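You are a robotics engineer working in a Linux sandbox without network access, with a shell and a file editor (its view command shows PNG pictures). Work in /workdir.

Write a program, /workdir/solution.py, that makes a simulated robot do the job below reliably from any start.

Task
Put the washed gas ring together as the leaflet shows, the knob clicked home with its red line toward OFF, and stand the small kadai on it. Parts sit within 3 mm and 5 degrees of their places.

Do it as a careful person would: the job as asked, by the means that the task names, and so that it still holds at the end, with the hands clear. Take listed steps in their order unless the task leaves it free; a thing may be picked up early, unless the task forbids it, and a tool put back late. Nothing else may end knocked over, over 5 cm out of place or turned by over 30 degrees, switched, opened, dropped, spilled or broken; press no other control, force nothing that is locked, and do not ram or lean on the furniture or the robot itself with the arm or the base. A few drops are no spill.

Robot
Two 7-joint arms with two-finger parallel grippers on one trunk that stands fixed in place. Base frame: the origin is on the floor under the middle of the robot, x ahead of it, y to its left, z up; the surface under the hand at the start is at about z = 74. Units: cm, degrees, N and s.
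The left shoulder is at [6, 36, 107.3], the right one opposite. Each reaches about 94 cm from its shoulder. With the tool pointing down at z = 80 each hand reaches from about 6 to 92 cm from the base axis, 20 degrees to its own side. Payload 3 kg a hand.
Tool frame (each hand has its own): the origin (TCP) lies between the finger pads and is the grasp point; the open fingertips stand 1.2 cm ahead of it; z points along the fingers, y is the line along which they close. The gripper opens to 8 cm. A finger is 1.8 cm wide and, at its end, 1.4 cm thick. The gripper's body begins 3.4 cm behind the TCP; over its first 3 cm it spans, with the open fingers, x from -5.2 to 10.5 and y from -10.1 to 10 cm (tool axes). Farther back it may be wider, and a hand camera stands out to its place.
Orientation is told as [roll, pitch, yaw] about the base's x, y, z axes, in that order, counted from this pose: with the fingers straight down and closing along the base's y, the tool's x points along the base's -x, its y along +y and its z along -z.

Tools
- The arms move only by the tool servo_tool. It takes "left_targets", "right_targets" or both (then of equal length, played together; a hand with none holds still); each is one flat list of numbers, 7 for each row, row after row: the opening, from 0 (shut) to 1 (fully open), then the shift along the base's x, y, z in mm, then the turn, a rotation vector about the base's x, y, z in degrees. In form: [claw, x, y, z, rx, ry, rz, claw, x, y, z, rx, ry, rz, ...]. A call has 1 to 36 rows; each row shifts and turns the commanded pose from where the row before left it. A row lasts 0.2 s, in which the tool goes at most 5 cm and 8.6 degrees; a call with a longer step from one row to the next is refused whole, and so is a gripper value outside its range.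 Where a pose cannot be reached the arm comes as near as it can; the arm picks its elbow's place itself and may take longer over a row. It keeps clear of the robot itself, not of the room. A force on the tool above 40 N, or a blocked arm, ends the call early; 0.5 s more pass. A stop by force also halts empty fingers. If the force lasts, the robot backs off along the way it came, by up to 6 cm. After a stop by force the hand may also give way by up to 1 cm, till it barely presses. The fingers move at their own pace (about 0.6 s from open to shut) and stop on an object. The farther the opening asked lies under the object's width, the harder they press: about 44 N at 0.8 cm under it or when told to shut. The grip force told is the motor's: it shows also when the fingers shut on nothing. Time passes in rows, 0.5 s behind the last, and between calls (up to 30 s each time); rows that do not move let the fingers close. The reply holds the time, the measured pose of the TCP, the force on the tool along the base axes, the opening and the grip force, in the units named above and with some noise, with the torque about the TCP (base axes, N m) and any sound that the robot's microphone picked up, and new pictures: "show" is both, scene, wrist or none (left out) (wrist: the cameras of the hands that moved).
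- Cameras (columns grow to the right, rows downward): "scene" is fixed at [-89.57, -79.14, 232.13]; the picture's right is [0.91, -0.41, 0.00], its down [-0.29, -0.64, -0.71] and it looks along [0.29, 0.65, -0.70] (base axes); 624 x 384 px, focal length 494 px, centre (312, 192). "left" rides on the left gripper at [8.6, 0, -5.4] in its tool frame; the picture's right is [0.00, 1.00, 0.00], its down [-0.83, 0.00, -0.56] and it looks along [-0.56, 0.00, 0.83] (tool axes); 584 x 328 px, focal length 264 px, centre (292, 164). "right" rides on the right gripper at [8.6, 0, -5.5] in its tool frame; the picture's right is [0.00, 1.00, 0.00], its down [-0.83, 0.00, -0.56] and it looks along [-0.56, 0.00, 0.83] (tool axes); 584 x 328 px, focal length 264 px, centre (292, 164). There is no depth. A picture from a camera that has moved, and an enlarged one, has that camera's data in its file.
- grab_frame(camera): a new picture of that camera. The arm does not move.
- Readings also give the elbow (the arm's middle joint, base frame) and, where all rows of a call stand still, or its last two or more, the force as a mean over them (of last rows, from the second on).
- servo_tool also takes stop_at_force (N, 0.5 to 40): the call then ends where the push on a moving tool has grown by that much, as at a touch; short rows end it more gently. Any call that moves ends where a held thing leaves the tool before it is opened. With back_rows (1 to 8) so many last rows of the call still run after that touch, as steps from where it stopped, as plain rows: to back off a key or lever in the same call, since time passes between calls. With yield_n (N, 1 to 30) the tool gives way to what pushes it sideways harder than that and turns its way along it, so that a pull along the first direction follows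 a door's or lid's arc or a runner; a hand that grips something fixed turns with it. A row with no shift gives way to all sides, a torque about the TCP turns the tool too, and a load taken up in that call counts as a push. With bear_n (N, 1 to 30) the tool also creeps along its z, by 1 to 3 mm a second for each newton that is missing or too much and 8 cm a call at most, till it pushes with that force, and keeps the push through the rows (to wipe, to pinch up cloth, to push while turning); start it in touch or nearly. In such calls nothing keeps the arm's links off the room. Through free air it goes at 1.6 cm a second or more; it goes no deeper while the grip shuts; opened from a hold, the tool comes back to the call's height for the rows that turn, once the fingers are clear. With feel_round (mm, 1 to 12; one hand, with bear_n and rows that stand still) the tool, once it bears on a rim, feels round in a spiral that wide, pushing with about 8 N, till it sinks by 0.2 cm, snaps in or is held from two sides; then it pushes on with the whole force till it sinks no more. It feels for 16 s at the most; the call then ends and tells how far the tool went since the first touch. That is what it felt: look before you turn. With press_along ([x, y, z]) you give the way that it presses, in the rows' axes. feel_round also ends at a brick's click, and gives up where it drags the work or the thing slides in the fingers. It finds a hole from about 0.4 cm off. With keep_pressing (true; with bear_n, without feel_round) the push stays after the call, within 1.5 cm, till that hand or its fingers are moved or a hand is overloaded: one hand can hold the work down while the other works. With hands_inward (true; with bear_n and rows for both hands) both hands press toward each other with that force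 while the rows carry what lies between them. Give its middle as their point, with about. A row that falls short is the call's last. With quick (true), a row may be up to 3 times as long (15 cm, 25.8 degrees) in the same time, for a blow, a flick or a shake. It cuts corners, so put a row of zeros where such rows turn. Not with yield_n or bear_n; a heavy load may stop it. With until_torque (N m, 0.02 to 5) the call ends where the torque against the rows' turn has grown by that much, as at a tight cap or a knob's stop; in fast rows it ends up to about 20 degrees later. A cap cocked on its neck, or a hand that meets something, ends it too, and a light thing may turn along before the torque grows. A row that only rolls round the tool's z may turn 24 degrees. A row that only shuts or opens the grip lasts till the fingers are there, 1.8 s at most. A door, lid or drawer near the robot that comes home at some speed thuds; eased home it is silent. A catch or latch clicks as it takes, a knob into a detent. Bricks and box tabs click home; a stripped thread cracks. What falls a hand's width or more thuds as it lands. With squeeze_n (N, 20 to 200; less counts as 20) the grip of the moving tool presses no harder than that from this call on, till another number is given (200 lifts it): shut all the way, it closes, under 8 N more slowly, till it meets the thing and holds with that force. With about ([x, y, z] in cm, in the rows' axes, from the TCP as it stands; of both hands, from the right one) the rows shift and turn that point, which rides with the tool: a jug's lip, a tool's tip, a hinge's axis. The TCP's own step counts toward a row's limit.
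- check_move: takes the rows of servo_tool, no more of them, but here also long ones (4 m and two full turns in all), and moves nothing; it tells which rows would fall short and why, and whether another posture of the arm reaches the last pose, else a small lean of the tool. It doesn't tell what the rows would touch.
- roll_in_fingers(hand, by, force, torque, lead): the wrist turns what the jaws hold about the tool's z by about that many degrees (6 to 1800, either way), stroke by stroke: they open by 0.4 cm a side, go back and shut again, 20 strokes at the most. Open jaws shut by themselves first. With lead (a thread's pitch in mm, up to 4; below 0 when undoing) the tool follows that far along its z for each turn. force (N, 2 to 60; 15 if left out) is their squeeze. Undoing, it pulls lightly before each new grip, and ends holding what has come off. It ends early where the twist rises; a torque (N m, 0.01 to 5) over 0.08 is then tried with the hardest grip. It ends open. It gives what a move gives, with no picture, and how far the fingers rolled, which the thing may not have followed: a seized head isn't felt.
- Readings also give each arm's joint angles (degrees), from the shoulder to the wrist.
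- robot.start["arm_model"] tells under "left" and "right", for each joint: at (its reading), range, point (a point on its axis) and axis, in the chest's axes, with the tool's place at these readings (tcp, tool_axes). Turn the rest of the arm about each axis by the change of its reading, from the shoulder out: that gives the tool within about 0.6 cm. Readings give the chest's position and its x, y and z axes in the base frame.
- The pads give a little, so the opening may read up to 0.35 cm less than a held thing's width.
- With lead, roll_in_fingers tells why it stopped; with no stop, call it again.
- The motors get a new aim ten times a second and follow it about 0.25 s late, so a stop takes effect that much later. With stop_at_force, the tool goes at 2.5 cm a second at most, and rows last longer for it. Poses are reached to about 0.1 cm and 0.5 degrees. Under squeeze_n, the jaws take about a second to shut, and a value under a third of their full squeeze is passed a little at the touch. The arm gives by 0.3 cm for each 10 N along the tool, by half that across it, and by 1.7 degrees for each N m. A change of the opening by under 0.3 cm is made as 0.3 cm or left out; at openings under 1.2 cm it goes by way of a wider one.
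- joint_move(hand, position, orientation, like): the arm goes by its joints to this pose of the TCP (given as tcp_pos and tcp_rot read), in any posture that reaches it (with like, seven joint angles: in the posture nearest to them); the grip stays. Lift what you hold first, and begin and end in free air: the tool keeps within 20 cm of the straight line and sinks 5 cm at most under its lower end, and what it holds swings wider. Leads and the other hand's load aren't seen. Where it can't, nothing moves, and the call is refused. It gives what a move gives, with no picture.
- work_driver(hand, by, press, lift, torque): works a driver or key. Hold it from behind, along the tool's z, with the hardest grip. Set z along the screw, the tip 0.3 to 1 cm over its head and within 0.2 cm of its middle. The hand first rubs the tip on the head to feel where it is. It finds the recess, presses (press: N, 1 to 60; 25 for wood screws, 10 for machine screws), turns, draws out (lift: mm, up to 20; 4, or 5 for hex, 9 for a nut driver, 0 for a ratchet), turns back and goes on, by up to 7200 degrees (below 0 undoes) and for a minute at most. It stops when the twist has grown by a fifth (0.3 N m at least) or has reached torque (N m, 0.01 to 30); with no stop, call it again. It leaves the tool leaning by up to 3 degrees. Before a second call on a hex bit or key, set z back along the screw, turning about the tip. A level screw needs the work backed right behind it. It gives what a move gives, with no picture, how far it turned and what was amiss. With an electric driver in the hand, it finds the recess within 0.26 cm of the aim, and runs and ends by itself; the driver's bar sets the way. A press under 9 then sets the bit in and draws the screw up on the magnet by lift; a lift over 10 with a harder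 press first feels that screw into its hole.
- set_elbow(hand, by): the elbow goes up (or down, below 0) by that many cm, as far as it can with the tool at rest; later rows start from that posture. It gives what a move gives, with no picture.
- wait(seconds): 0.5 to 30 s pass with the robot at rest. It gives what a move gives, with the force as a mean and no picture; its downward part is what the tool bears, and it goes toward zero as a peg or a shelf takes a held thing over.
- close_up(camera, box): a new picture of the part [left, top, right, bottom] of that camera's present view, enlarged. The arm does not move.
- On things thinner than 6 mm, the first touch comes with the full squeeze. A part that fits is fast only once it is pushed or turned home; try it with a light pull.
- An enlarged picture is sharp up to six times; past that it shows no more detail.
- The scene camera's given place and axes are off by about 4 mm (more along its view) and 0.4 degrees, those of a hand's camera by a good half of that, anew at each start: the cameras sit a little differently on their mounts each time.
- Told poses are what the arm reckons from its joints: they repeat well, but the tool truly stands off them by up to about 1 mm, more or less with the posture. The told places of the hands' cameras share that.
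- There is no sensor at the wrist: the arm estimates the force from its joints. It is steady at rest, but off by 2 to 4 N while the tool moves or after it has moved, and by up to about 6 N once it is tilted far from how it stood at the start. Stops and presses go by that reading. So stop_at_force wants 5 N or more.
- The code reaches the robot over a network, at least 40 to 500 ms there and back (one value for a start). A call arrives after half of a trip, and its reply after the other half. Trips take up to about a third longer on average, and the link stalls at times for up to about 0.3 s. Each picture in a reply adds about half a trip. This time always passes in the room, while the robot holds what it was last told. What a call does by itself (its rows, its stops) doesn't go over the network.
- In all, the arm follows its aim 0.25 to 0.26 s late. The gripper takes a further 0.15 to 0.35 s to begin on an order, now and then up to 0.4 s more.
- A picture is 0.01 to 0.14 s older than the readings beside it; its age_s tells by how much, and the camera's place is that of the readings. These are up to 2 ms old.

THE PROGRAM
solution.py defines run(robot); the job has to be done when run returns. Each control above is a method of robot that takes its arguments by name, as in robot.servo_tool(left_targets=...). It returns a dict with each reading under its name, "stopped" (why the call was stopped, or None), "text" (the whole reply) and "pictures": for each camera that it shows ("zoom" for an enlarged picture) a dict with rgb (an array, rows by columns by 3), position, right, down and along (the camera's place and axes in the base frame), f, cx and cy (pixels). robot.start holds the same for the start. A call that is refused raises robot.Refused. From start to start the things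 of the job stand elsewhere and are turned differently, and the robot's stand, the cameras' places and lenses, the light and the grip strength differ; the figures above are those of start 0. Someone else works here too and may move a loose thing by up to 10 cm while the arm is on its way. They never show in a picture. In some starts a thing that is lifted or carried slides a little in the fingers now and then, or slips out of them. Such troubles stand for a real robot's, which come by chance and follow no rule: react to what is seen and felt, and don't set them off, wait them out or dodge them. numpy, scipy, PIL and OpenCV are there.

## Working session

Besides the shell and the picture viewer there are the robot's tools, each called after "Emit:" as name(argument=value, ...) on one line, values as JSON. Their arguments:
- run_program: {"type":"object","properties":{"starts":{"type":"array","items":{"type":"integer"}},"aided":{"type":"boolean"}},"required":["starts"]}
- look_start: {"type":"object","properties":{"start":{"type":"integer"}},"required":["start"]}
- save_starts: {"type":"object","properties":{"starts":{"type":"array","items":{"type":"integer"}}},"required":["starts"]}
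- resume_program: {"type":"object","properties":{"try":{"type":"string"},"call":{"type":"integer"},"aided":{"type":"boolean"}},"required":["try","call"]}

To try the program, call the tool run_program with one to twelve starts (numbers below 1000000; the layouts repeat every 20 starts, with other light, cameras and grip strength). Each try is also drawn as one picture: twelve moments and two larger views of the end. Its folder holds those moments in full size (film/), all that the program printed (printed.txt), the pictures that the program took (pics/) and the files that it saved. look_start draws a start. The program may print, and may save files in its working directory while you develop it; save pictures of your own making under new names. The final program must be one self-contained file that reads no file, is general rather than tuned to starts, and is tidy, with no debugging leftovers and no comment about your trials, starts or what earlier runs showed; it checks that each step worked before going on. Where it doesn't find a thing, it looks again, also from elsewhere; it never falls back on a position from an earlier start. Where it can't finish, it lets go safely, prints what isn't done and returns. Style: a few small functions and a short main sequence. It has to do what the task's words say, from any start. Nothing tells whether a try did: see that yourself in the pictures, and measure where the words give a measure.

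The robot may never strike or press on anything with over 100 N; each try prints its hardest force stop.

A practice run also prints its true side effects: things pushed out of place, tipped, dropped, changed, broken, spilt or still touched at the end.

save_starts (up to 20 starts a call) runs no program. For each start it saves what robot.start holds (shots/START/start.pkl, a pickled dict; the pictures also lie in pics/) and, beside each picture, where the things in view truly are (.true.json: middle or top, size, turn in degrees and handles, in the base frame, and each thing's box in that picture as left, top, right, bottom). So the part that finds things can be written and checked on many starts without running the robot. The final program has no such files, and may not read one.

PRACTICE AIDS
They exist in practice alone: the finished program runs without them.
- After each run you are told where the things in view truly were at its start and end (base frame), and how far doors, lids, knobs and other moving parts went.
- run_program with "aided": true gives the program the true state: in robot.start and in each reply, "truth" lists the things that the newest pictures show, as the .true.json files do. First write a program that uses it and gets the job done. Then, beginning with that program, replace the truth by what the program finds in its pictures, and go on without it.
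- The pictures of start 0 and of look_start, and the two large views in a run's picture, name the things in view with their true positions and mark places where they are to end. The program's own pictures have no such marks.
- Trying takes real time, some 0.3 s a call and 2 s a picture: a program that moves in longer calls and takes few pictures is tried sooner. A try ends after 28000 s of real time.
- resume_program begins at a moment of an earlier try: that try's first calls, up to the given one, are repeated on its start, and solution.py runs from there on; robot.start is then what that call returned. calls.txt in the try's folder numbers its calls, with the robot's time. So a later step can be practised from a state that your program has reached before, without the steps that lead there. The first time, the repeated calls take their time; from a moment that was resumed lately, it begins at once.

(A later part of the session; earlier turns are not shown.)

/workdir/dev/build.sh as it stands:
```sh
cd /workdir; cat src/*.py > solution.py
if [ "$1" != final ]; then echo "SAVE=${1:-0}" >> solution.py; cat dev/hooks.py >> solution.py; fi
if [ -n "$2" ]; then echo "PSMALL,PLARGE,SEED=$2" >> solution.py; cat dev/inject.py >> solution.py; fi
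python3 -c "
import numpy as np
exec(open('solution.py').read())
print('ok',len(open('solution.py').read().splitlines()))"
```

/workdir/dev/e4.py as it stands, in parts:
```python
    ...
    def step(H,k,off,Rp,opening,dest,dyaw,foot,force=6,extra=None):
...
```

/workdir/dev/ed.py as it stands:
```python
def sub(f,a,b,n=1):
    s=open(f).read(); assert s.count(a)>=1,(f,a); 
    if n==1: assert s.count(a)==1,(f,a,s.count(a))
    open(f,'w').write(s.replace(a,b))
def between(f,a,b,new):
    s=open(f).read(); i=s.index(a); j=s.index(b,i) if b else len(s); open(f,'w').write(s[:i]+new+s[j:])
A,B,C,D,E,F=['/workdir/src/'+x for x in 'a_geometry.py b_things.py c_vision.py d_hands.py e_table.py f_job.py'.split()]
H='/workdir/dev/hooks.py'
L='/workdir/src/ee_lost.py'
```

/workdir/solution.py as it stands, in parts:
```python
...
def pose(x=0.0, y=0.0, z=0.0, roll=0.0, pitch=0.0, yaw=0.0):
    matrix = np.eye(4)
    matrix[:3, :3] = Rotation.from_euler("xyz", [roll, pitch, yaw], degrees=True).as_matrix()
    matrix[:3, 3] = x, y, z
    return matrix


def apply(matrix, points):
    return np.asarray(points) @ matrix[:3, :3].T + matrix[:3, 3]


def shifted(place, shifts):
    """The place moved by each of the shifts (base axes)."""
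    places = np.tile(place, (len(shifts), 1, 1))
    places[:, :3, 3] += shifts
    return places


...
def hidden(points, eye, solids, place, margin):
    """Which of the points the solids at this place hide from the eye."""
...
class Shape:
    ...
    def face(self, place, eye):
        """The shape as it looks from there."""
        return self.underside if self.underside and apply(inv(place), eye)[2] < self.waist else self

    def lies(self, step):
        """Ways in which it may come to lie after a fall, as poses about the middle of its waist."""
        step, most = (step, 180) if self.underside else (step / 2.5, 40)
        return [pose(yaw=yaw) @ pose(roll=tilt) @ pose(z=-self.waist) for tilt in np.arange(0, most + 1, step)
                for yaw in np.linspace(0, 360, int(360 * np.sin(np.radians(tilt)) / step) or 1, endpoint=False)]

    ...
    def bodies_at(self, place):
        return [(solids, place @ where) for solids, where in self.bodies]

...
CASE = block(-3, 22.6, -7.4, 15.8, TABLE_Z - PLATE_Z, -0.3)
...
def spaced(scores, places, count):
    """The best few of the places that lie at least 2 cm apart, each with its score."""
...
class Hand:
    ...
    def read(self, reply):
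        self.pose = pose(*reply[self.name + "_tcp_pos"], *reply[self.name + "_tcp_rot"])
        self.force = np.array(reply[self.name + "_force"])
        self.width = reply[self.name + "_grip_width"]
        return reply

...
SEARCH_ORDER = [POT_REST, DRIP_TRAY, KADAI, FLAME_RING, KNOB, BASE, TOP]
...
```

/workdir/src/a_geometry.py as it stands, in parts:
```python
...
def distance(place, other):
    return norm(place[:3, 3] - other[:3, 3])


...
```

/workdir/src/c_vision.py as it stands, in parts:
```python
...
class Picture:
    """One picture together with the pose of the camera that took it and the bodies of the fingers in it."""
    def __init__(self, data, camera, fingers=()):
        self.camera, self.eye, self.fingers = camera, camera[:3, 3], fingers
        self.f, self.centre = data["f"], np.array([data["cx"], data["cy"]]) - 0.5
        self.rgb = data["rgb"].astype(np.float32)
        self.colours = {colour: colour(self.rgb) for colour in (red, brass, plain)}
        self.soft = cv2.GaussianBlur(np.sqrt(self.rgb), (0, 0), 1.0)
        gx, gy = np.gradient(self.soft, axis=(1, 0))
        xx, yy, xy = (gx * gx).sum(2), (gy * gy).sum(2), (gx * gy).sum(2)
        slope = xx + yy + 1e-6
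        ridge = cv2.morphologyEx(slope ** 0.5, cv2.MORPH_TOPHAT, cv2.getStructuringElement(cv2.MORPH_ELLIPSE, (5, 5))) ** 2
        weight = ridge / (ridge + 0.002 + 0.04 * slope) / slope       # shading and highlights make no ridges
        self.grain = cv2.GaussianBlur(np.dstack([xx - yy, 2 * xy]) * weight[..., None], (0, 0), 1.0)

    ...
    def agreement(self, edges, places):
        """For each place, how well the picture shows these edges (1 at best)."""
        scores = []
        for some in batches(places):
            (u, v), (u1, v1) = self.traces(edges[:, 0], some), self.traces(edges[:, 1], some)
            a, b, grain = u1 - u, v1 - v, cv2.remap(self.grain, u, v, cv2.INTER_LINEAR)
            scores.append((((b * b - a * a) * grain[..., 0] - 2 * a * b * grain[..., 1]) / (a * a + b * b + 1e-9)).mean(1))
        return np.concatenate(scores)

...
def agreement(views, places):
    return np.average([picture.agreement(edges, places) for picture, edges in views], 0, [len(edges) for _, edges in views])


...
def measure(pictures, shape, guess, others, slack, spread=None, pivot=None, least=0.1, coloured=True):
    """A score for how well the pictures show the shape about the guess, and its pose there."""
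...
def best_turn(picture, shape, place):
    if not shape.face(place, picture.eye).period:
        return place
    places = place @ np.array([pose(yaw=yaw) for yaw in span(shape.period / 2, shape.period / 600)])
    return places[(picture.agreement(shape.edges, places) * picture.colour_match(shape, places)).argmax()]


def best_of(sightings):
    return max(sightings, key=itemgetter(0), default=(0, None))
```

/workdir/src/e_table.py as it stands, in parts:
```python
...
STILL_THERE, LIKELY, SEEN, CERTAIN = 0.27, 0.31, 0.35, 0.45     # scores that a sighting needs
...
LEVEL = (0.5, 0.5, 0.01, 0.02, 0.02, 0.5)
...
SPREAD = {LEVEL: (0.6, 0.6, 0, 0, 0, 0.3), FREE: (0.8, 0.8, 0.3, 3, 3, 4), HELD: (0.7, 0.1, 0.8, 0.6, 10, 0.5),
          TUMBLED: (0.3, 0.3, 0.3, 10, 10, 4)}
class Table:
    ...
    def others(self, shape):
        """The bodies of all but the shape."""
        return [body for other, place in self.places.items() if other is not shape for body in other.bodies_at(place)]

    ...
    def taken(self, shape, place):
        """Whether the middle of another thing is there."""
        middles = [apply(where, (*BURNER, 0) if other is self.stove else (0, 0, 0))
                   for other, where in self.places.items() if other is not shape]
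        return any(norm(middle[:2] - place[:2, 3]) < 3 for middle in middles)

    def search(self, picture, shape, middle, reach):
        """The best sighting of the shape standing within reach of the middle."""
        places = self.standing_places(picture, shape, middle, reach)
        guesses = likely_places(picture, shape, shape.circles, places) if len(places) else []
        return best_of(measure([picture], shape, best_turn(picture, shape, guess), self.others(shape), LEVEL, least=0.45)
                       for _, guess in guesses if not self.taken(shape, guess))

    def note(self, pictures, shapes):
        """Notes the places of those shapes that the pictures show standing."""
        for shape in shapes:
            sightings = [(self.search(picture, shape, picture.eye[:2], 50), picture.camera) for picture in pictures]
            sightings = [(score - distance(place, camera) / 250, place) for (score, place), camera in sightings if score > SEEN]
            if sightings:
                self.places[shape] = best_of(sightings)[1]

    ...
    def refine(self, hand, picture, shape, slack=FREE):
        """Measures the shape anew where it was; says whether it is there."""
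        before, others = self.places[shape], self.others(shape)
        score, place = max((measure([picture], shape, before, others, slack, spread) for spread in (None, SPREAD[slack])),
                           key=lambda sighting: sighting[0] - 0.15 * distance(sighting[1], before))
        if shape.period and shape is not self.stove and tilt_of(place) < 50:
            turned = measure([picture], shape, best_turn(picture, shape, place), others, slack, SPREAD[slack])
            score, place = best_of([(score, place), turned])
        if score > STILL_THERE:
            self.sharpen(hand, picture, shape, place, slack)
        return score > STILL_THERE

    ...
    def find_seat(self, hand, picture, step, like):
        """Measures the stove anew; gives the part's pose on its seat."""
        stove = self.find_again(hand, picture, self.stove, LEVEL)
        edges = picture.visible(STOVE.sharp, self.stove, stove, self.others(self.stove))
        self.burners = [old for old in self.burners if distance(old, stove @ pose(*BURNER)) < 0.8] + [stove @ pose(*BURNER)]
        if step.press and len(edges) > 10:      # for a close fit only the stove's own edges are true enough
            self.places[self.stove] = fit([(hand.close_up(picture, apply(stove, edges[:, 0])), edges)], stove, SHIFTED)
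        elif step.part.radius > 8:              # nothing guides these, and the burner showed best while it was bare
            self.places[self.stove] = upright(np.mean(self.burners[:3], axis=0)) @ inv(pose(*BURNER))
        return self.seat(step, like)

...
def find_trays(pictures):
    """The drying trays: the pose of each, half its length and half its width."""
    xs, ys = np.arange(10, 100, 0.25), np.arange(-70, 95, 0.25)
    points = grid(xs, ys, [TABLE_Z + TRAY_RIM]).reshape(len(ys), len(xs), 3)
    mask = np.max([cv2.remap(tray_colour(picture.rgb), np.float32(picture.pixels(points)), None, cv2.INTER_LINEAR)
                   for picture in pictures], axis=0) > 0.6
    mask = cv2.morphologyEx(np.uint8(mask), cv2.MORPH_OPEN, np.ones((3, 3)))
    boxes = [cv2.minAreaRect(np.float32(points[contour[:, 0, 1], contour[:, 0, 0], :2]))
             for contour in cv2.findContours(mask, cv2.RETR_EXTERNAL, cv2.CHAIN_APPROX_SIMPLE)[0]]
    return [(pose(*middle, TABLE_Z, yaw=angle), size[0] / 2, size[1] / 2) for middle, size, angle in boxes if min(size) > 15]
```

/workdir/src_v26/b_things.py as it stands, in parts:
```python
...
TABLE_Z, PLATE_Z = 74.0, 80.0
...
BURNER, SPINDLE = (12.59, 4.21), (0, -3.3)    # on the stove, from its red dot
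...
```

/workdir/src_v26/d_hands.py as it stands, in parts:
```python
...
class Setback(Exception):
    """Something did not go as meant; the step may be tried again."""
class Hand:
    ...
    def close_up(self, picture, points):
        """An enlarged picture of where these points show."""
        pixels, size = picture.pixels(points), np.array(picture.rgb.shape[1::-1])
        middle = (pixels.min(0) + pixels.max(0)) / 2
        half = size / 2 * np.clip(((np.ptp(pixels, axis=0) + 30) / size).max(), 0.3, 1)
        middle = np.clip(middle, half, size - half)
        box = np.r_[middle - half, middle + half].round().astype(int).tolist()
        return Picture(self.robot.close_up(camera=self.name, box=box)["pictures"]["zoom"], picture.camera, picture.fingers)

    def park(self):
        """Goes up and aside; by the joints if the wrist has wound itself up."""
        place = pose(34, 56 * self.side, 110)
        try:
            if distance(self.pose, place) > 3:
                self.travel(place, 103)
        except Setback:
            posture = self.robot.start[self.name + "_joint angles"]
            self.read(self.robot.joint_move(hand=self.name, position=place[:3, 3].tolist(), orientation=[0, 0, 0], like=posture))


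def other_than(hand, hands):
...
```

```bash
cd /workdir && cat src/ee_lost.py src/f_job.py
```

```text
# ---------------------------------------------------------------- finding a part that was lost

def new_patches(picture, before, part, places):
    """For each place, how much more a patch of the part's size stands out there than it did before."""
    size = 0.6 * part.radius / picture.pixel_size(pose(*picture.eye[:2], TABLE_Z))
    now, then = (norm(cv2.GaussianBlur(soft, (0, 0), size) - cv2.GaussianBlur(soft, (0, 0), 2 * size), axis=2)
                 for soft in (picture.soft, before.soft))
    return map_coordinates((now - then).T, picture.pixels(places[:, :3, 3]).T, order=1) / 8


def likely_spots(table, pictures, part):
    """The few points at which pictures from above most likely show the part, lying any way."""
    sightings, above = [], (0, 0, 100)
    stove = table.places[table.stove]
    burner = stove @ pose(*BURNER)
    for picture, before in zip(pictures, table.first_pictures):
        sightings.append(table.search(picture, part, picture.eye[:2], 50))
        floor = table.standing_places(picture, part, picture.eye[:2], 50)
        floor = floor[~hidden(floor[:, :3, 3] + (0, 0, 1), picture.eye, [CASE], stove, 0)]
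        apart = raised(floor[norm(floor[:, :2, 3] - burner[:2, 3], axis=1) > 16], 1)
        sightings += spaced(new_patches(picture, before, part, apart), apart, 1)
        for lie in part.lies(30) if len(floor) else ():
            edges = part.face(lie, above).circles
            edges = edges[~hidden(apply(lie, edges[:, 0]), above, *part.bodies_at(lie)[0], -0.03)]
            places = floor @ raised(lie, -part.lowest(lie))
            for score, place in likely_places(picture, part.underside or part, edges, places, before):
                # parts on edge, and those among the many edges round the burner, are easily seen where there are none
                sightings.append((score * (0.6 + 0.4 * abs(lie[2, 2])) * (1 if distance(place, burner) > 10 else 0.7), place))
    sightings = [(score, place @ pose(z=part.waist)) for score, place in sightings if score > 0.2]
    return [pose(*place[:3, 3]) for _, place in spaced(*zip(*sightings), 4)] if sightings else []


def look_round(hands, table, part, spot):
    """Pictures of the spot from three sides, plain and enlarged; none if no hand gets round it."""
    height = max(table.top() + 4, spot[2, 3] + 2 * part.radius + 4)
    over, back = pose(*spot[:2, 3], height), 0.67 * (height - spot[2, 3]) - 5
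    pictures, enlarged = [], []
    for hand, twists in product(sorted(hands, key=lambda hand: hand.stretch(spot)),
                                ((90, 10, -70), (120, 70, 20), (0, -50, -100))):
        places = [over @ pose(yaw=hand.bearing(over) + twist * hand.side) @ pose(x=-back) for twist in twists]
        other_than(hand, hands).park()
        if hand.can_reach(places):
            for place in places:
                hand.travel(place, height)
                pictures.append(hand.look())
                enlarged.append(hand.close_up(pictures[-1], apply(spot, ring(part.radius + 1, 0)[:, 0])))
            break
    return pictures, enlarged


def own_agreement(views, part, places):
    """The agreement less what straight edges give, which pass for circles on edge but go on beyond the part."""
    axis = places[0, :3, 2]
    aside = pose(yaw=bearing_of(axis)) @ pose(y=2.2 * part.radius)
    beyond = np.mean([agreement(views, pose(*way * aside[:3, 3]) @ places).clip(0) for way in (-1, 1)], axis=0)
    return agreement(views, places) - norm(axis[:2]) * beyond


def measure_lying(pictures, table, part, guess):
    """A score for how well the pictures show the part lying about the guess, and its pose there."""
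    score, place = measure(pictures, part, guess, table.others(part), TUMBLED, SPREAD[TUMBLED], least=0.9)
    views = views_of(pictures, part, place, table.others(part))
    if not views or part.lowest(place) < table.level(place[None, :3, 3])[0] - 0.5:
        return 0, place
    return min(score, own_agreement(views, part, place[None])[0]), place


def sight_lying(pictures, enlarged, table, part, spot):
    """The best sighting of the part near the spot, lying any way."""
    shifts, others, guesses = grid(*[span(1.8, 0.2)] * 3), table.others(part), []
    shifts = shifts[spot[2, 3] + shifts[:, 2] > table.level(spot[:3, 3] + shifts)]
    for lie in part.lies(22.5):
        views = views_of(pictures, part, spot @ lie, others, "circles")
        if views:
            places = shifted(spot @ lie, shifts)
            scores = own_agreement([(picture, edges[::len(edges) // 20 + 1]) for picture, edges in views], part, places)
            guesses.append((scores.max(), places[scores.argmax()]))
    guesses = [best_turn(pictures[1], part, place) for _, place in sorted(guesses, key=itemgetter(0))[-12:]]
    score, place = best_of(measure_lying(pictures, table, part, guess) for guess in guesses)
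    if score > LIKELY and part.underside:
        place = max((fit(views_of(enlarged, part, guess, others), guess, TUMBLED)
                     for guess in (place, place @ pose(z=2 * part.waist, roll=180))),
                    key=lambda place: sum(len(edges) * (picture.agreement(edges, place[None])[0] - 0.2)
                                          for picture, edges in views_of(enlarged, part, place, others)))
    return score, place


def track_down(hands, table, part):
    """Looks from above for the stove and a part that was lost, then closely wherever the part may lie."""
    examined = []
    for pictures in overviews(hands):
        table.note(pictures, [table.stove])
        best = 0, None
        for spot in likely_spots(table, pictures, part) if table.stove in table.places else ():
            if best[0] < CERTAIN and all(distance(spot, other) > 1.2 for other in examined):
                examined.append(spot)
                best = best_of([best, sight_lying(*look_round(hands, table, part, spot), table, part, spot)])
        if best[0] > LIKELY:
            table.places[part] = best[1]
            return


# ---------------------------------------------------------------- choosing a grip

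def gaps(place, opening, points):
    """How far the nearer of the points lie from the way of a hand that comes down to this place."""
    points = apply(inv(place), points)
    points = points[(points[:, 2] > -3) & (norm(points[:, :2], axis=1) < 14)]
    return np.min([np.maximum(side_gap(solid, points), solid[6] - points[:, 2])
                   for solid in np.array(BODY + fingers(opening))], axis=0)


def strain(hand, place, opening, obstacles):
    """How awkward it is for the hand to work at this place."""
    tight = 1.2 - gaps(place, opening, obstacles).min(initial=1.2)
    far = max(0, hand.stretch(place) - ARM_REACH + 12)
    twist = hand.twist(place)
    turned = (twist / 110) ** 6 + ((twist - 45 * hand.side) / 150) ** 2 + (tilt_of(place) / 25) ** 2
    return 15 * tight ** 3 + 0.05 * far ** 2 + turned


def ways_to_take(hand, table, step):
    """The easiest grips, each with its effort; where room is short they are shallower or lean aside."""
    place, obstacles, grips = table.places[step.part], table.obstacles(step.part), []
    obstacles = obstacles[norm(obstacles - place[:3, 3], axis=1) < 16 + step.part.radius]
    floor = grid(span(14, 1), span(14, 1)) + place[:3, 3]
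    floor[:, 2] = table.level(floor) - 0.9
    for grip, shallower, lean in product(step.grips, np.linspace(0, step.leeway, 3), span(30, 15)):
        grip = grip @ pose(z=shallower - 1.2, pitch=lean) @ pose(z=1.2)
        pick = place @ grip
        if tilt_of(pick) > 55:
            continue
        in_the_way = sum((gaps(pick, width, points) < 0).sum() for width, points in (
            (step.opening, obstacles), (step.width, obstacles), (step.opening, floor + (0, 0, 0.8)),
            (step.width + 0.5, apply(raised(place, 0.2), step.part.points))))
        effort = strain(hand, pick, step.opening, np.vstack([obstacles, floor])) + 40 * shallower + abs(lean) / 3
        effort += 100 * in_the_way ** 0.3 + norm(hand.figures(pick) - hand.figures(hand.pose)) ** 0.5 / 10
        grips.append((effort, grip))
    return sorted(grips, key=itemgetter(0))[:40]


def ways_to_carry(hand, table, step):
    """The easiest ways for this hand to take the part to its seat: effort, hand, grip and seat."""
    place, obstacles = table.places[step.part], table.obstacles(step.part)
    seats = [table.places[table.stove] @ step.seat @ pose(yaw=turn) for turn in range(0, 360, step.part.period or 30)]
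    for effort, grip in ways_to_take(hand, table, step):
        turns = [abs(hand.figures(seat @ grip)[5] - hand.figures(place @ grip)[5]) for seat in seats]
        yield from sorted(((effort + turn / 100 + strain(hand, seat @ grip, step.opening, obstacles), hand, grip, seat)
                           for seat, turn in zip(seats, turns)), key=itemgetter(0))[:2]


def choose_grip(hands, table, step):
    """The hand, its pose on the part, and the part's pose on its seat; the other hand is parked."""
    ways = [way for hand in hands for way in ways_to_carry(hand, table, step)]
    for _, hand, grip, seat in sorted(ways, key=itemgetter(0)):
        other_than(hand, hands).park()
        pick, put = table.places[step.part] @ grip, seat @ grip
        if hand.can_reach([pick @ pose(z=step.hover), pick, raised(pick, 12), put @ pose(*step.peek), put]):
            return hand, grip, seat
    raise Setback(f"no hand reaches both the {step.part.name} and its place")


# ---------------------------------------------------------------- fitting one part

def approach(hands, table, step):
    """Brings a hand over the part, following it if it is moved; gives the hand, its grip and the seat."""
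    for _ in range(6):
        hand, grip, seat = choose_grip(hands, table, step)
        hand.opening, before = step.opening, table.places[step.part]
        hand.travel(before @ grip @ pose(z=step.hover), table.top() + 4)
        change = inv(before) @ table.find_again(hand, hand.look(), step.part)
        if norm(change[:3, 3]) < 0.5 and abs(yaw_of(change)) < 5 and tilt_of(change) < 5:
            return hand, grip, seat
    raise Setback(f"the {step.part.name} is not seen steadily")


def grasp(hand, step, way_back):
    """Shuts the fingers on the part; way_back is the hand's pose for putting it down again."""
    hand.open_to(0)
    if abs(hand.width - step.width) > 0.3:
        raise Setback(f"the fingers did not close on the {step.part.name}")
    hand.way_back = way_back


def reach_in(hand, table, target, pace):
    """Feels its way to the target; a touch short of it is noted as an obstacle."""
    if not hand.feel(target, pace, short=0.4):
        tips = [ring(0.4, -1, 0, side * (hand.opening / 2 + 0.7))[:, 0] for side in (-1, 1)]
        table.bumps.append(apply(hand.pose, np.vstack(tips)))
        raise Setback("something is in the way of the hand")


def pick_up(hand, table, step, grip):
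    """Takes the part; gives its pose in the hand."""
    place = table.places[step.part]
    reach_in(hand, table, place @ grip @ pose(z=3.5), 0.5)
    if not table.refine(hand, hand.look(), step.part) or distance(table.places[step.part], place) > 0.4:
        raise Setback(f"the {step.part.name} has been moved")
    place[:3, 3] = table.places[step.part][:3, 3]       # its turn was seen better from farther back
    reach_in(hand, table, place @ grip, 0.25)
    grasp(hand, step, hand.pose)
    if tilt_of(place) < 3 and place[2, 3] < TABLE_Z + 1:
        table.vacated.append(upright(place))
    hand.move(raised(hand.pose, 2), pace=0.5)
    held = table.find_in_hand(hand, hand.look(), step.part, inv(grip))
    hand.move(hand.pose @ pose(z=3))
    return held


def line_up(hand, table, step, seat, held):
    """Brings the part over its seat by sight; gives the hand's pose for seating it, and its pose in the hand."""
    for _ in range(3):
        hanging = hand.pose[2, 3] - step.part.lowest(hand.pose @ held)
        hand.travel(seat @ inv(held) @ pose(*step.peek), table.top(step.part) + 2 + hanging)
        picture = hand.look()
        held = table.find_in_hand(hand, picture, step.part, held)
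        seat, expected = table.find_seat(hand, picture, step, seat), seat
        if distance(seat, expected) < 1:
            break
    hand.move(raised(seat @ inv(held), 3.2))
    held = table.find_in_hand(hand, hand.look(), step.part, held)
    return seat @ inv(held), held


def press_home(hand, limit):
    """Pushes down by little steps till there is a click; says whether there was one."""
    at_rest = hand.force[2]
    for _ in range(20):
        clicked = hand.play([[0, 0, 0, -1.2, 0, 0, 0]]).get("heard")
        if clicked or hand.force[2] - at_rest > limit:
            break
    hand.move(raised(hand.pose, max(0, hand.force[2] - at_rest) / STIFFNESS))
    return bool(clicked)


def set_down(hand, step, target):
    """Lowers the part onto its seat; says whether it went home."""
    if step.press:
        return all(hand.feel(raised(target, z), 0.2, short=0.4) for z in (2, 1, 0.3)) and press_home(hand, step.press)
    return all(hand.feel(raised(target, z), 0.2, short=0.35) for z in (2, 1, -0.05))


def is_seated(hand, table, step):
    place = table.find_again(hand, hand.look(), step.part)
    error = inv(table.seat(step, place)) @ place
    centred = norm(error[:2, 3]) < (0.5 if step.press else 0.22)      # what has clicked sits on its spindle
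    return centred and -0.4 < error[2, 3] < 0.28 and tilt_of(error) < 3.5 and abs(yaw_of(error)) < 4.5


def fit_part(hands, table, step):
    """One try at taking the part to its seat; says whether it sits right."""
    hand, grip, seat = approach(hands, table, step)
    held = pick_up(hand, table, step, grip)
    for _ in range(3):
        target, held = line_up(hand, table, step, seat, held)
        if set_down(hand, step, target):
            break
        hand.move(raised(hand.pose, 3))
    else:
        raise Setback(f"the {step.part.name} does not go onto its seat")
    table.places[step.part] = upright(hand.pose @ held)
    hand.let_go(step.opening, step.hover)
    return is_seated(hand, table, step)


def free_hands(hands, table, step):
    """Puts down what a hand still holds, where it came from or else right below, and takes the hands clear."""
    for hand in sorted(hands, key=lambda hand: hand.way_back is not None):
        if hand.way_back is not None:
            with suppress(Setback):
                hand.travel(raised(hand.way_back, 3), hand.way_back[2, 3] + table.top(step.part) - TABLE_Z + 2)
        if hand.way_back is not None:
            hand.feel(raised(hand.pose, hand.way_back[2, 3] - hand.pose[2, 3]), 0.2)
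        if hand.pose[2, 3] < 102:
            with suppress(Setback):
                hand.let_go(max(step.opening, hand.width + 1), 8)
            hand.park()


# ---------------------------------------------------------------- righting a part that has fallen over

def free_place(hand, table, step, grip):
    """The easiest pose for the hand to stand the part where one stood before."""
    obstacles = table.obstacles(step.part)
    return min((place @ pose(yaw=yaw) @ grip for place in table.vacated for yaw in range(0, 360, 15)),
               key=lambda place: strain(hand, place, step.opening, obstacles))


def hand_over(giver, taker, table, step, held):
    """Passes the part from one hand to the other, face to face, which turns it over."""
    giver.travel(pose(48, 0, 100, roll=-90 * giver.side) @ pose(yaw=45), 100)
    held = table.find_in_hand(giver, giver.look(), step.part, held)
    grip = pose(z=step.grips[0][2, 3])
    target = giver.pose @ held @ grip @ pose(yaw=yaw_of(inv(held)) + 90)
    taker.opening = step.opening
    for back in (14, 3):
        taker.move(target @ pose(z=back))
    if not taker.feel(target, 0.25, short=0.4):
        raise Setback("the hands did not meet")
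    grasp(taker, step, free_place(taker, table, step, grip))
    giver.let_go(giver.width + 1.5, 10)
    giver.park()


def set_upright(hands, table, step):
    """Stands a part that lies upside down or on its edge on its foot."""
    part, place = step.part, table.places[step.part]
    upside_down = tilt_of(place) > 130
    turn = pose(roll=180) @ pose(z=0.95) if upside_down else pose(pitch=60)
    grips = [pose(z=part.waist, yaw=yaw) @ turn for yaw in range(0, 360, 10)]
    taking = Step(part, inv(table.places[table.stove]) @ place, grips, 2 * part.radius - 0.1, 2 * part.radius + 1.4)
    hand, grip, _ = approach(hands, table, taking)
    held = pick_up(hand, table, taking, grip)
    if upside_down:
        giver, hand = hand, other_than(hand, hands)
        hand_over(giver, hand, table, step, held)
    else:
        hand.way_back = free_place(hand, table, taking, pose(z=2, pitch=50))
    table.places[part] = min(table.vacated, key=lambda place: distance(place, hand.way_back))
    free_hands(hands, table, step)


# ---------------------------------------------------------------- the job

def do_step(hands, table, step):
    """Fits one part, looking for it anew after each setback; says whether it sits right."""
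    for _ in range(10):
        try:
            if not table.first_pictures:
                table.survey(hands)
            if step.part not in table.places:
                free_hands(hands, table, step)
                track_down(hands, table, step.part)
            if step.part not in table.places or table.stove not in table.places:
                return False
            if tilt_of(table.places[step.part]) > 50:
                set_upright(hands, table, step)
            if fit_part(hands, table, step):
                table.mark_fitted(step)
                return True
        except (Setback, hands[0].robot.Refused) as setback:
            print(setback)
            table.places.pop(step.part, None)
    return False


def run(robot):
    hands, table, to_do = [Hand(robot, "left"), Hand(robot, "right")], Table(), list(STEPS)
    while to_do and do_step(hands, table, to_do[0]):
        to_do.pop(0)
    try:
        if to_do:
            print("Not done:", ", ".join(step.part.name for step in to_do))
            free_hands(hands, table, to_do[0])
        for hand in hands:
            hand.park()
    except (Setback, robot.Refused) as setback:
        print(setback)
```

```bash
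cd /workdir && cp -r src src_v36 && sh dev/build.sh final && awk 'length>120 {print FILENAME": "FNR": "length}' src/*.py; python3 -m pyflakes solution.py 2>&1 | head; python3 -m pycodestyle --max-line-length=125 solution.py 2>&1 | head -20; cat dev/hooks.py; cat dev/sum.sh
```

```text
ok 1167
src/c_vision.py: 20: 123
src/c_vision.py: 47: 123
src/c_vision.py: 93: 124
src/d_hands.py: 139: 123
src/d_hands.py: 149: 129
src/e_table.py: 82: 121
src/e_table.py: 89: 128
src/e_table.py: 116: 122
src/e_table.py: 138: 124
src/e_table.py: 179: 125
src/ee_lost.py: 30: 126
python3.13: No module named pyflakes
python3.13: No module named pycodestyle


# ================= dev hooks
import pickle, time as _time, traceback
from PIL import Image
_KEY={'single':STOVE,'drip':DRIP_TRAY,'base':BASE,'flame':FLAME_RING,'burner top':TOP,'pot rest':POT_REST,'ring knob':KNOB,'kadai':KADAI}
_S={'truth':{},'raw':{},'ex':[],'n':0,'t':0,'log':[],'calls':0}
def _truth(r):
    for t in r.get('truth') or []:
        for k,s in _KEY.items():
            if k in t['name']:
                _S['raw'][s.name]=dict(t,when=_S['t']); c=t['centre']; z=t['foot_top_z'][0]; y=t['yaw']+90
                _S['truth'][s.name]=({STOVE:pose(c[0],c[1],80,yaw=y)@pose(-9.8,-4.2),POT_REST:pose(c[0],c[1],z,yaw=y+45),KNOB:pose(c[0],c[1],z,yaw=y+90)}.get(s,pose(c[0],c[1],z,yaw=y)),t['tilt'])
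class _Robot:
    def __init__(s,r): s._r=r; s.start=r.start; s.Refused=r.Refused; _truth(r.start)
    def __getattr__(s,n):
        def f(**k):
            r=getattr(s._r,n)(**k); _truth(r); _S['t']=r.get('t',_S['t']); _S['calls']+=1
            if n=='servo_tool': _S['at']=r[('left' if 'left_targets' in k else 'right')+'_tcp_pos']
            if r.get('stopped') or r.get('heard'): _p('   !',n,(r.get('stopped') or '')[:90],r.get('heard'))
            if n=='check_move' and 'every row' not in r['text']: _p('   check',r['text'][:5],r['text'][r['text'].find('(')-1:][:110])
            return r
        return f
def _p(*a): print('%6.1f #%d'%(_S['t'],_S['calls']),*a)
def _f(T): return '[%.2f %.2f %.2f | %.1f %.1f %.1f]'%(*T[:3,3],*Rotation.from_matrix(T[:3,:3]).as_euler('xyz',degrees=True))
def _err(s,T):
    if s.name not in _S['truth']: return ''
    U,tilt=_S['truth'][s.name]
    return ' err %s yaw %.1f truetilt %s'%((T[:3,3]-U[:3,3]).round(2),wrap(yaw_of(T)-yaw_of(U),s.period) if s.period else 0,tilt)
def _wrap(owner,name,after):
    g=globals(); fn=getattr(owner,name) if owner else g[name]
    def w(*a,**k):
        r=fn(*a,**k); after(r,*a,**k); return r
    setattr(owner,name,w) if owner else g.__setitem__(name,w)
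def _draw(p,sets,tag):
    im=(255*(p.rgb/255)**.7).astype(np.uint8)
    for pts,col in sets:
        for u,v in p.pixels(pts):
            if abs(u)<5000 and abs(v)<5000: cv2.circle(im,(int(round(u)),int(round(v))),1,col,-1)
    _S['n']+=1; Image.fromarray(im).save('o%03d_%s.jpg'%(_S['n'],tag.replace(' ','_')),quality=88); return 'o%03d'%_S['n']
_wrap(None,'best_of',lambda r,x:_S.__setitem__('score',r[0]))
_wrap(None,'measure',lambda r,*a,**k:_S.__setitem__('score',r[0]))
_wrap(Hand,'close_up',lambda r,*a:_S.__setitem__('zoom',r))
def _sharp(r,table,hand,picture,shape,guess,slack,pivot=None):
    z=_S['zoom']; oth=table.others(shape); e=z.visible(shape.face(r,z.eye).sharp,shape,r,oth); oth=oth+z.fingers
    n=_draw(z,[(apply(r,e[:,0]),(255,0,255))],shape.name)
    _p('   see',hand.name[0],n,shape.name,'score %.2f vis %.2f'%(_S['score'],len(e)/len(shape.sharp)),_f(r),_err(shape,r))
_wrap(Table,'sharpen',_sharp)
_wrap(Table,'refine',lambda r,t,h,p,s,*a:r or _p('   NOT FOUND',s.name,'%.2f'%_S['score'],_draw(p,[(apply(t.places[s],s.edges[:,0]),(255,0,255))],'lost '+s.name)))
_wrap(Table,'find_in_hand',lambda r,t,h,p,s,held:(norm(r[:3,3]-held[:3,3])>.12 or norm(r[:3,:3]-held[:3,:3])>.04) and _p('   held',_f(r),'was',_f(held),'w',h.width))
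_wrap(Table,'survey',lambda r,t,hands:[_p('survey',s.name,_f(t.places[s])+_err(s,t.places[s]) if s in t.places else 'MISSING '+(_f(_S['truth'][s.name][0])+str(_S['truth'][s.name][1]) if s.name in _S['truth'] else '')) for s in [t.stove,*SEARCH_ORDER]])
_wrap(Table,'search',lambda r,t,p,s,m,reach:reach<20 and _p('      search',s.name,'%.2f'%r[0],r[1] is not None and _f(r[1])))
_wrap(None,'find_trays',lambda r,v:_p('trays',[(_f(a),round(x*2,1),round(y*2,1)) for a,x,y in r]))
_wrap(None,'choose_grip',lambda r,hands,t,step,*a:_p('grip',step.part.name,r[0].name,_f(t.places[step.part]@r[1]),'seat',_f(r[2]),'lean %.0f z %.2f'%(tilt_of(r[1]),r[1][2,3]),'clear %.1f'%gaps(t.places[step.part]@r[1],step.opening,t.obstacles(step.part)).min(initial=2)))
_wrap(Hand,'feel',lambda r,h,T,*a,**k:(not r or norm(h.pose[:3,3]-T[:3,3])>.15) and _p('   feel off',(h.pose[:3,3]-T[:3,3]).round(2),'F',h.force))
_wrap(Hand,'open_to',lambda r,h,o:o<8 and _p('   open',o,'w',h.width,'F',h.force))
_wrap(None,'is_seated',lambda r,h,t,step:_p('SEATED' if r else 'NOT SEATED',step.part.name,_f(inv(t.seat(step,t.places[step.part]))@t.places[step.part]),_true_err(step)))
def _true_err(step):
    if step.part.name not in _S['truth']: return ''
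    E=inv(_S['truth']['stove'][0]@step.seat)@_S['truth'][step.part.name][0]
    return 'TRUE %s yaw %.0f tilt %s'%(E[:3,3].round(2),wrap(yaw_of(E),step.part.period) if step.part.period else 0,_S['truth'][step.part.name][1])
def _pk(p): return dict(rgb=p.rgb.astype(np.uint8),f=p.f,cx=p.centre[0]+.5,cy=p.centre[1]+.5,camera=p.camera,fingers=p.fingers)
def _raw(s):
    t=_S['raw'].get(s.name); return 'true %s tilt %s age %.0f'%(t['centre'],t['tilt'],_S['t']-t['when']) if t else ''
_wrap(None,'likely_spots',lambda r,t,ps,part:(_p('spots',part.name,[x[:3,3].round(1).tolist() for x in r],_raw(part)),_S.__setitem__('table',t)))
def _ex(r,pictures,enlarged,t,part,spot):
    others=t.others(part)
    n=[_draw(z,[(apply(r[1],e[:,0]),(255,0,255))],'ex '+part.name) for z,e in views_of(enlarged,part,r[1],others)][:1] if r[1] is not None else ''
    _p('EXAMINE',part.name,n,'score %.2f'%r[0],r[1] is not None and (apply(r[1],(0,0,part.waist)).round(1),'tilt %.0f'%tilt_of(r[1])),_raw(part))
    t=_S['table']
    _S['ex'].append(dict(name=part.name,pictures=[_pk(p) for p in pictures],enlarged=[_pk(p) for p in enlarged],spot=spot,others=others,truth=_S['raw'].get(part.name),t=_S['t'],result=r,stove=(t.places[t.stove],t.stove.sharp,t.stove.points),trays=t.trays))
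    pickle.dump(_S['ex'],open('ex.pkl','wb'))
_wrap(None,'sight_lying',_ex)
_wrap(None,'hand_over',lambda r,g,t,tb,step,h:_p('HANDED OVER',step.part.name))
_wrap(None,'set_upright',lambda r,hs,t,step:_p('SET UPRIGHT',step.part.name,_raw(step.part)))
def _logged(name):
    fn=getattr(Table,name)
    def w(t,h,p,s,*a):
        e=dict(kind=name,name=s.name,args=a,places={k.name:v for k,v in t.places.items()},fitted=list(_S.setdefault('fitted',[])),hand=h.pose,side=h.name,picture=_pk(p),t=_S['t'],caller=traceback.extract_stack()[-3].name)
        _S['zoom']=None
        try:
            return fn(t,h,p,s,*a)
        finally:
            if SAVE and s.name in ('stove','pot rest','kadai'):
                _S['log'].append(dict(e,zoom=_S['zoom'] and _pk(_S['zoom']),truth=_S['truth'].get(s.name),result=t.places.get(s)))
    setattr(Table,name,w)
_logged('refine'); _logged('find_in_hand')
_wrap(Table,'mark_fitted',lambda r,t,step:_S.setdefault('fitted',[]).append((step.part.name,t.stove.bodies[-1][1])))
_play=Hand.play
def _pl(h,rows,**k):
    r=_play(h,rows,**k)
    if len(rows)==1 and r.get('heard'): _p('   row',h.pose[:3,3].round(2),h.force,h.width)
    return r
Hand.play=_pl
_sb=Setback.__init__
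def _sbi(s,*a): _sb(s,*a); _p('SETBACK',*a,_S.get('at'))
Setback.__init__=_sbi
_run=run
def run(robot):
    t0=_time.process_time()
    try: _run(_Robot(robot))
    except Exception: traceback.print_exc(file=__import__('sys').stdout)
    if SAVE: pickle.dump(_S['log'],open('log.pkl','wb'))
    _p('END cpu %.0f'%(_time.process_time()-t0)); print((' '*150+'\n')*14)
# summary of runs: sum.sh 014 [pattern]
for d in /workdir/runs/$1_*; do echo "== $(basename $d)"; grep -E "${2:-SETBACK|NOT SEATED|NOT FOUND|Traceback|Error|Not done|END|MISSING|limit|thud|SEATED kadai}" $d/printed.txt | cut -c1-${3:-150}; done
```

```bash
cd /workdir && cat > dev/chk.py <<'EOF'
exec(open('/workdir/solution.py').read())
import re,collections
src=open('/workdir/solution.py').read()
for part in SEARCH_ORDER:
    m=[]
    for lie in part.lies(30):
        edges = part.face(lie, (0,0,100)).circles
        edges = edges[~hidden(apply(lie, edges[:, 0]), (0,0,100), *part.bodies_at(lie)[0], -0.03)]
        m.append(len(edges))
    print(part.name,len(m),min(m))
e=np.zeros((0,3))
print(hidden(e,np.array([0,0,100.]),[CASE],pose(),0), shifted(pose(),e).shape, map_coordinates(np.zeros((5,5)),np.zeros((2,0)),order=1), spaced([],shifted(pose(),e),1))
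names=collections.Counter(re.findall(r'[A-Za-z_]\w*',src))
for n in re.findall(r'^\s*(?:def|class) (\w+)',src,re.M)+re.findall(r'\b([A-Z_]{3,})\b',src):
    if names[n]<2: print('unused',n)
EOF
python3 dev/chk.py
```

```text
pot rest 36 211
drip tray 36 166
kadai 36 478
flame ring 44 42
knob 44 59
burner base 44 91
burner top 44 61
[] (0, 4, 4) [] []
unused run
unused MORPH_TOPHAT
unused MORPH_ELLIPSE
unused BORDER_REPLICATE
unused TCP
unused MORPH_OPEN
unused RETR_EXTERNAL
unused CHAIN_APPROX_SIMPLE
```

```bash
cd /workdir && python3 - <<'EOF'
exec(open('/workdir/dev/ed.py').read())
sub(C,'''        ridge = cv2.morphologyEx(slope ** 0.5, cv2.MORPH_TOPHAT, cv2.getStructuringElement(cv2.MORPH_ELLIPSE, (5, 5))) ** 2
''','''        disc = cv2.getStructuringElement(cv2.MORPH_ELLIPSE, (5, 5))
        ridge = cv2.morphologyEx(slope ** 0.5, cv2.MORPH_TOPHAT, disc) ** 2
''')
sub(C,'''            scores.append((((b * b - a * a) * grain[..., 0] - 2 * a * b * grain[..., 1]) / (a * a + b * b + 1e-9)).mean(1))
''','''            along = (b * b - a * a) * grain[..., 0] - 2 * a * b * grain[..., 1]
            scores.append((along / (a * a + b * b + 1e-9)).mean(1))
''')
sub(C,'''    return np.average([picture.agreement(edges, places) for picture, edges in views], 0, [len(edges) for _, edges in views])
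''','''    scores = [picture.agreement(edges, places) for picture, edges in views]
    return np.average(scores, axis=0, weights=[len(edges) for _, edges in views])
''')
sub(D,'''        return Picture(self.robot.close_up(camera=self.name, box=box)["pictures"]["zoom"], picture.camera, picture.fingers)
''','''        data = self.robot.close_up(camera=self.name, box=box)["pictures"]["zoom"]
        return Picture(data, picture.camera, picture.fingers)
''')
sub(D,'''            posture = self.robot.start[self.name + "_joint angles"]
            self.read(self.robot.joint_move(hand=self.name, position=place[:3, 3].tolist(), orientation=[0, 0, 0], like=posture))
''','''            self.read(self.robot.joint_move(hand=self.name, position=place[:3, 3].tolist(), orientation=[0, 0, 0],
                                            like=self.robot.start[self.name + "_joint angles"]))
''')
sub(E,'''        return best_of(measure([picture], shape, best_turn(picture, shape, guess), self.others(shape), LEVEL, least=0.45)
                       for _, guess in guesses if not self.taken(shape, guess))
''','''        guesses = [best_turn(picture, shape, guess) for _, guess in guesses if not self.taken(shape, guess)]
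        return best_of(measure([picture], shape, guess, self.others(shape), LEVEL, least=0.45) for guess in guesses)
''')
sub(E,'''            sightings = [(self.search(picture, shape, picture.eye[:2], 50), picture.camera) for picture in pictures]
            sightings = [(score - distance(place, camera) / 250, place) for (score, place), camera in sightings if score > SEEN]
''','''            sightings = [self.search(picture, shape, picture.eye[:2], 50) for picture in pictures]
            sightings = [(score - distance(place, picture.camera) / 250, place)     # a nearer camera sees better
                         for (score, place), picture in zip(sightings, pictures) if score > SEEN]
''')
sub(E,'''        score, place = max((measure([picture], shape, before, others, slack, spread) for spread in (None, SPREAD[slack])),
                           key=lambda sighting: sighting[0] - 0.15 * distance(sighting[1], before))
''','''        sightings = [measure([picture], shape, before, others, slack, spread) for spread in (None, SPREAD[slack])]
        score, place = max(sightings, key=lambda sighting: sighting[0] - 0.15 * distance(sighting[1], before))
''')
sub(E,'''        self.burners = [old for old in self.burners if distance(old, stove @ pose(*BURNER)) < 0.8] + [stove @ pose(*BURNER)]
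''','''        burner = stove @ pose(*BURNER)
        self.burners = [earlier for earlier in self.burners if distance(earlier, burner) < 0.8] + [burner]
''')
sub(E,'''    return [(pose(*middle, TABLE_Z, yaw=angle), size[0] / 2, size[1] / 2) for middle, size, angle in boxes if min(size) > 15]
''','''    return [(pose(*middle, TABLE_Z, yaw=angle), size[0] / 2, size[1] / 2)
            for middle, size, angle in boxes if min(size) > 15]
''')
sub(L,'''                # parts on edge, and those among the many edges round the burner, are easily seen where there are none
                sightings.append((score * (0.6 + 0.4 * abs(lie[2, 2])) * (1 if distance(place, burner) > 10 else 0.7), place))
''','''                # parts on edge, and those among the many edges round the burner, are easily seen where there are none
                trust = (0.6 + 0.4 * abs(lie[2, 2])) * (1 if distance(place, burner) > 10 else 0.7)
                sightings.append((score * trust, place))
''')
sub(F,'''    obstacles = table.obstacles(step.part)
    return min((place @ pose(yaw=yaw) @ grip''','''    if not table.vacated:
        raise Setback(f"there is no free place for the {step.part.name}")
    obstacles = table.obstacles(step.part)
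    return min((place @ pose(yaw=yaw) @ grip''')
EOF
sh dev/build.sh final && awk 'length>120 {print FILENAME": "FNR": "length}' src/*.py; sh dev/build.sh 0
```

```text
ok 1177
ok 1282
```

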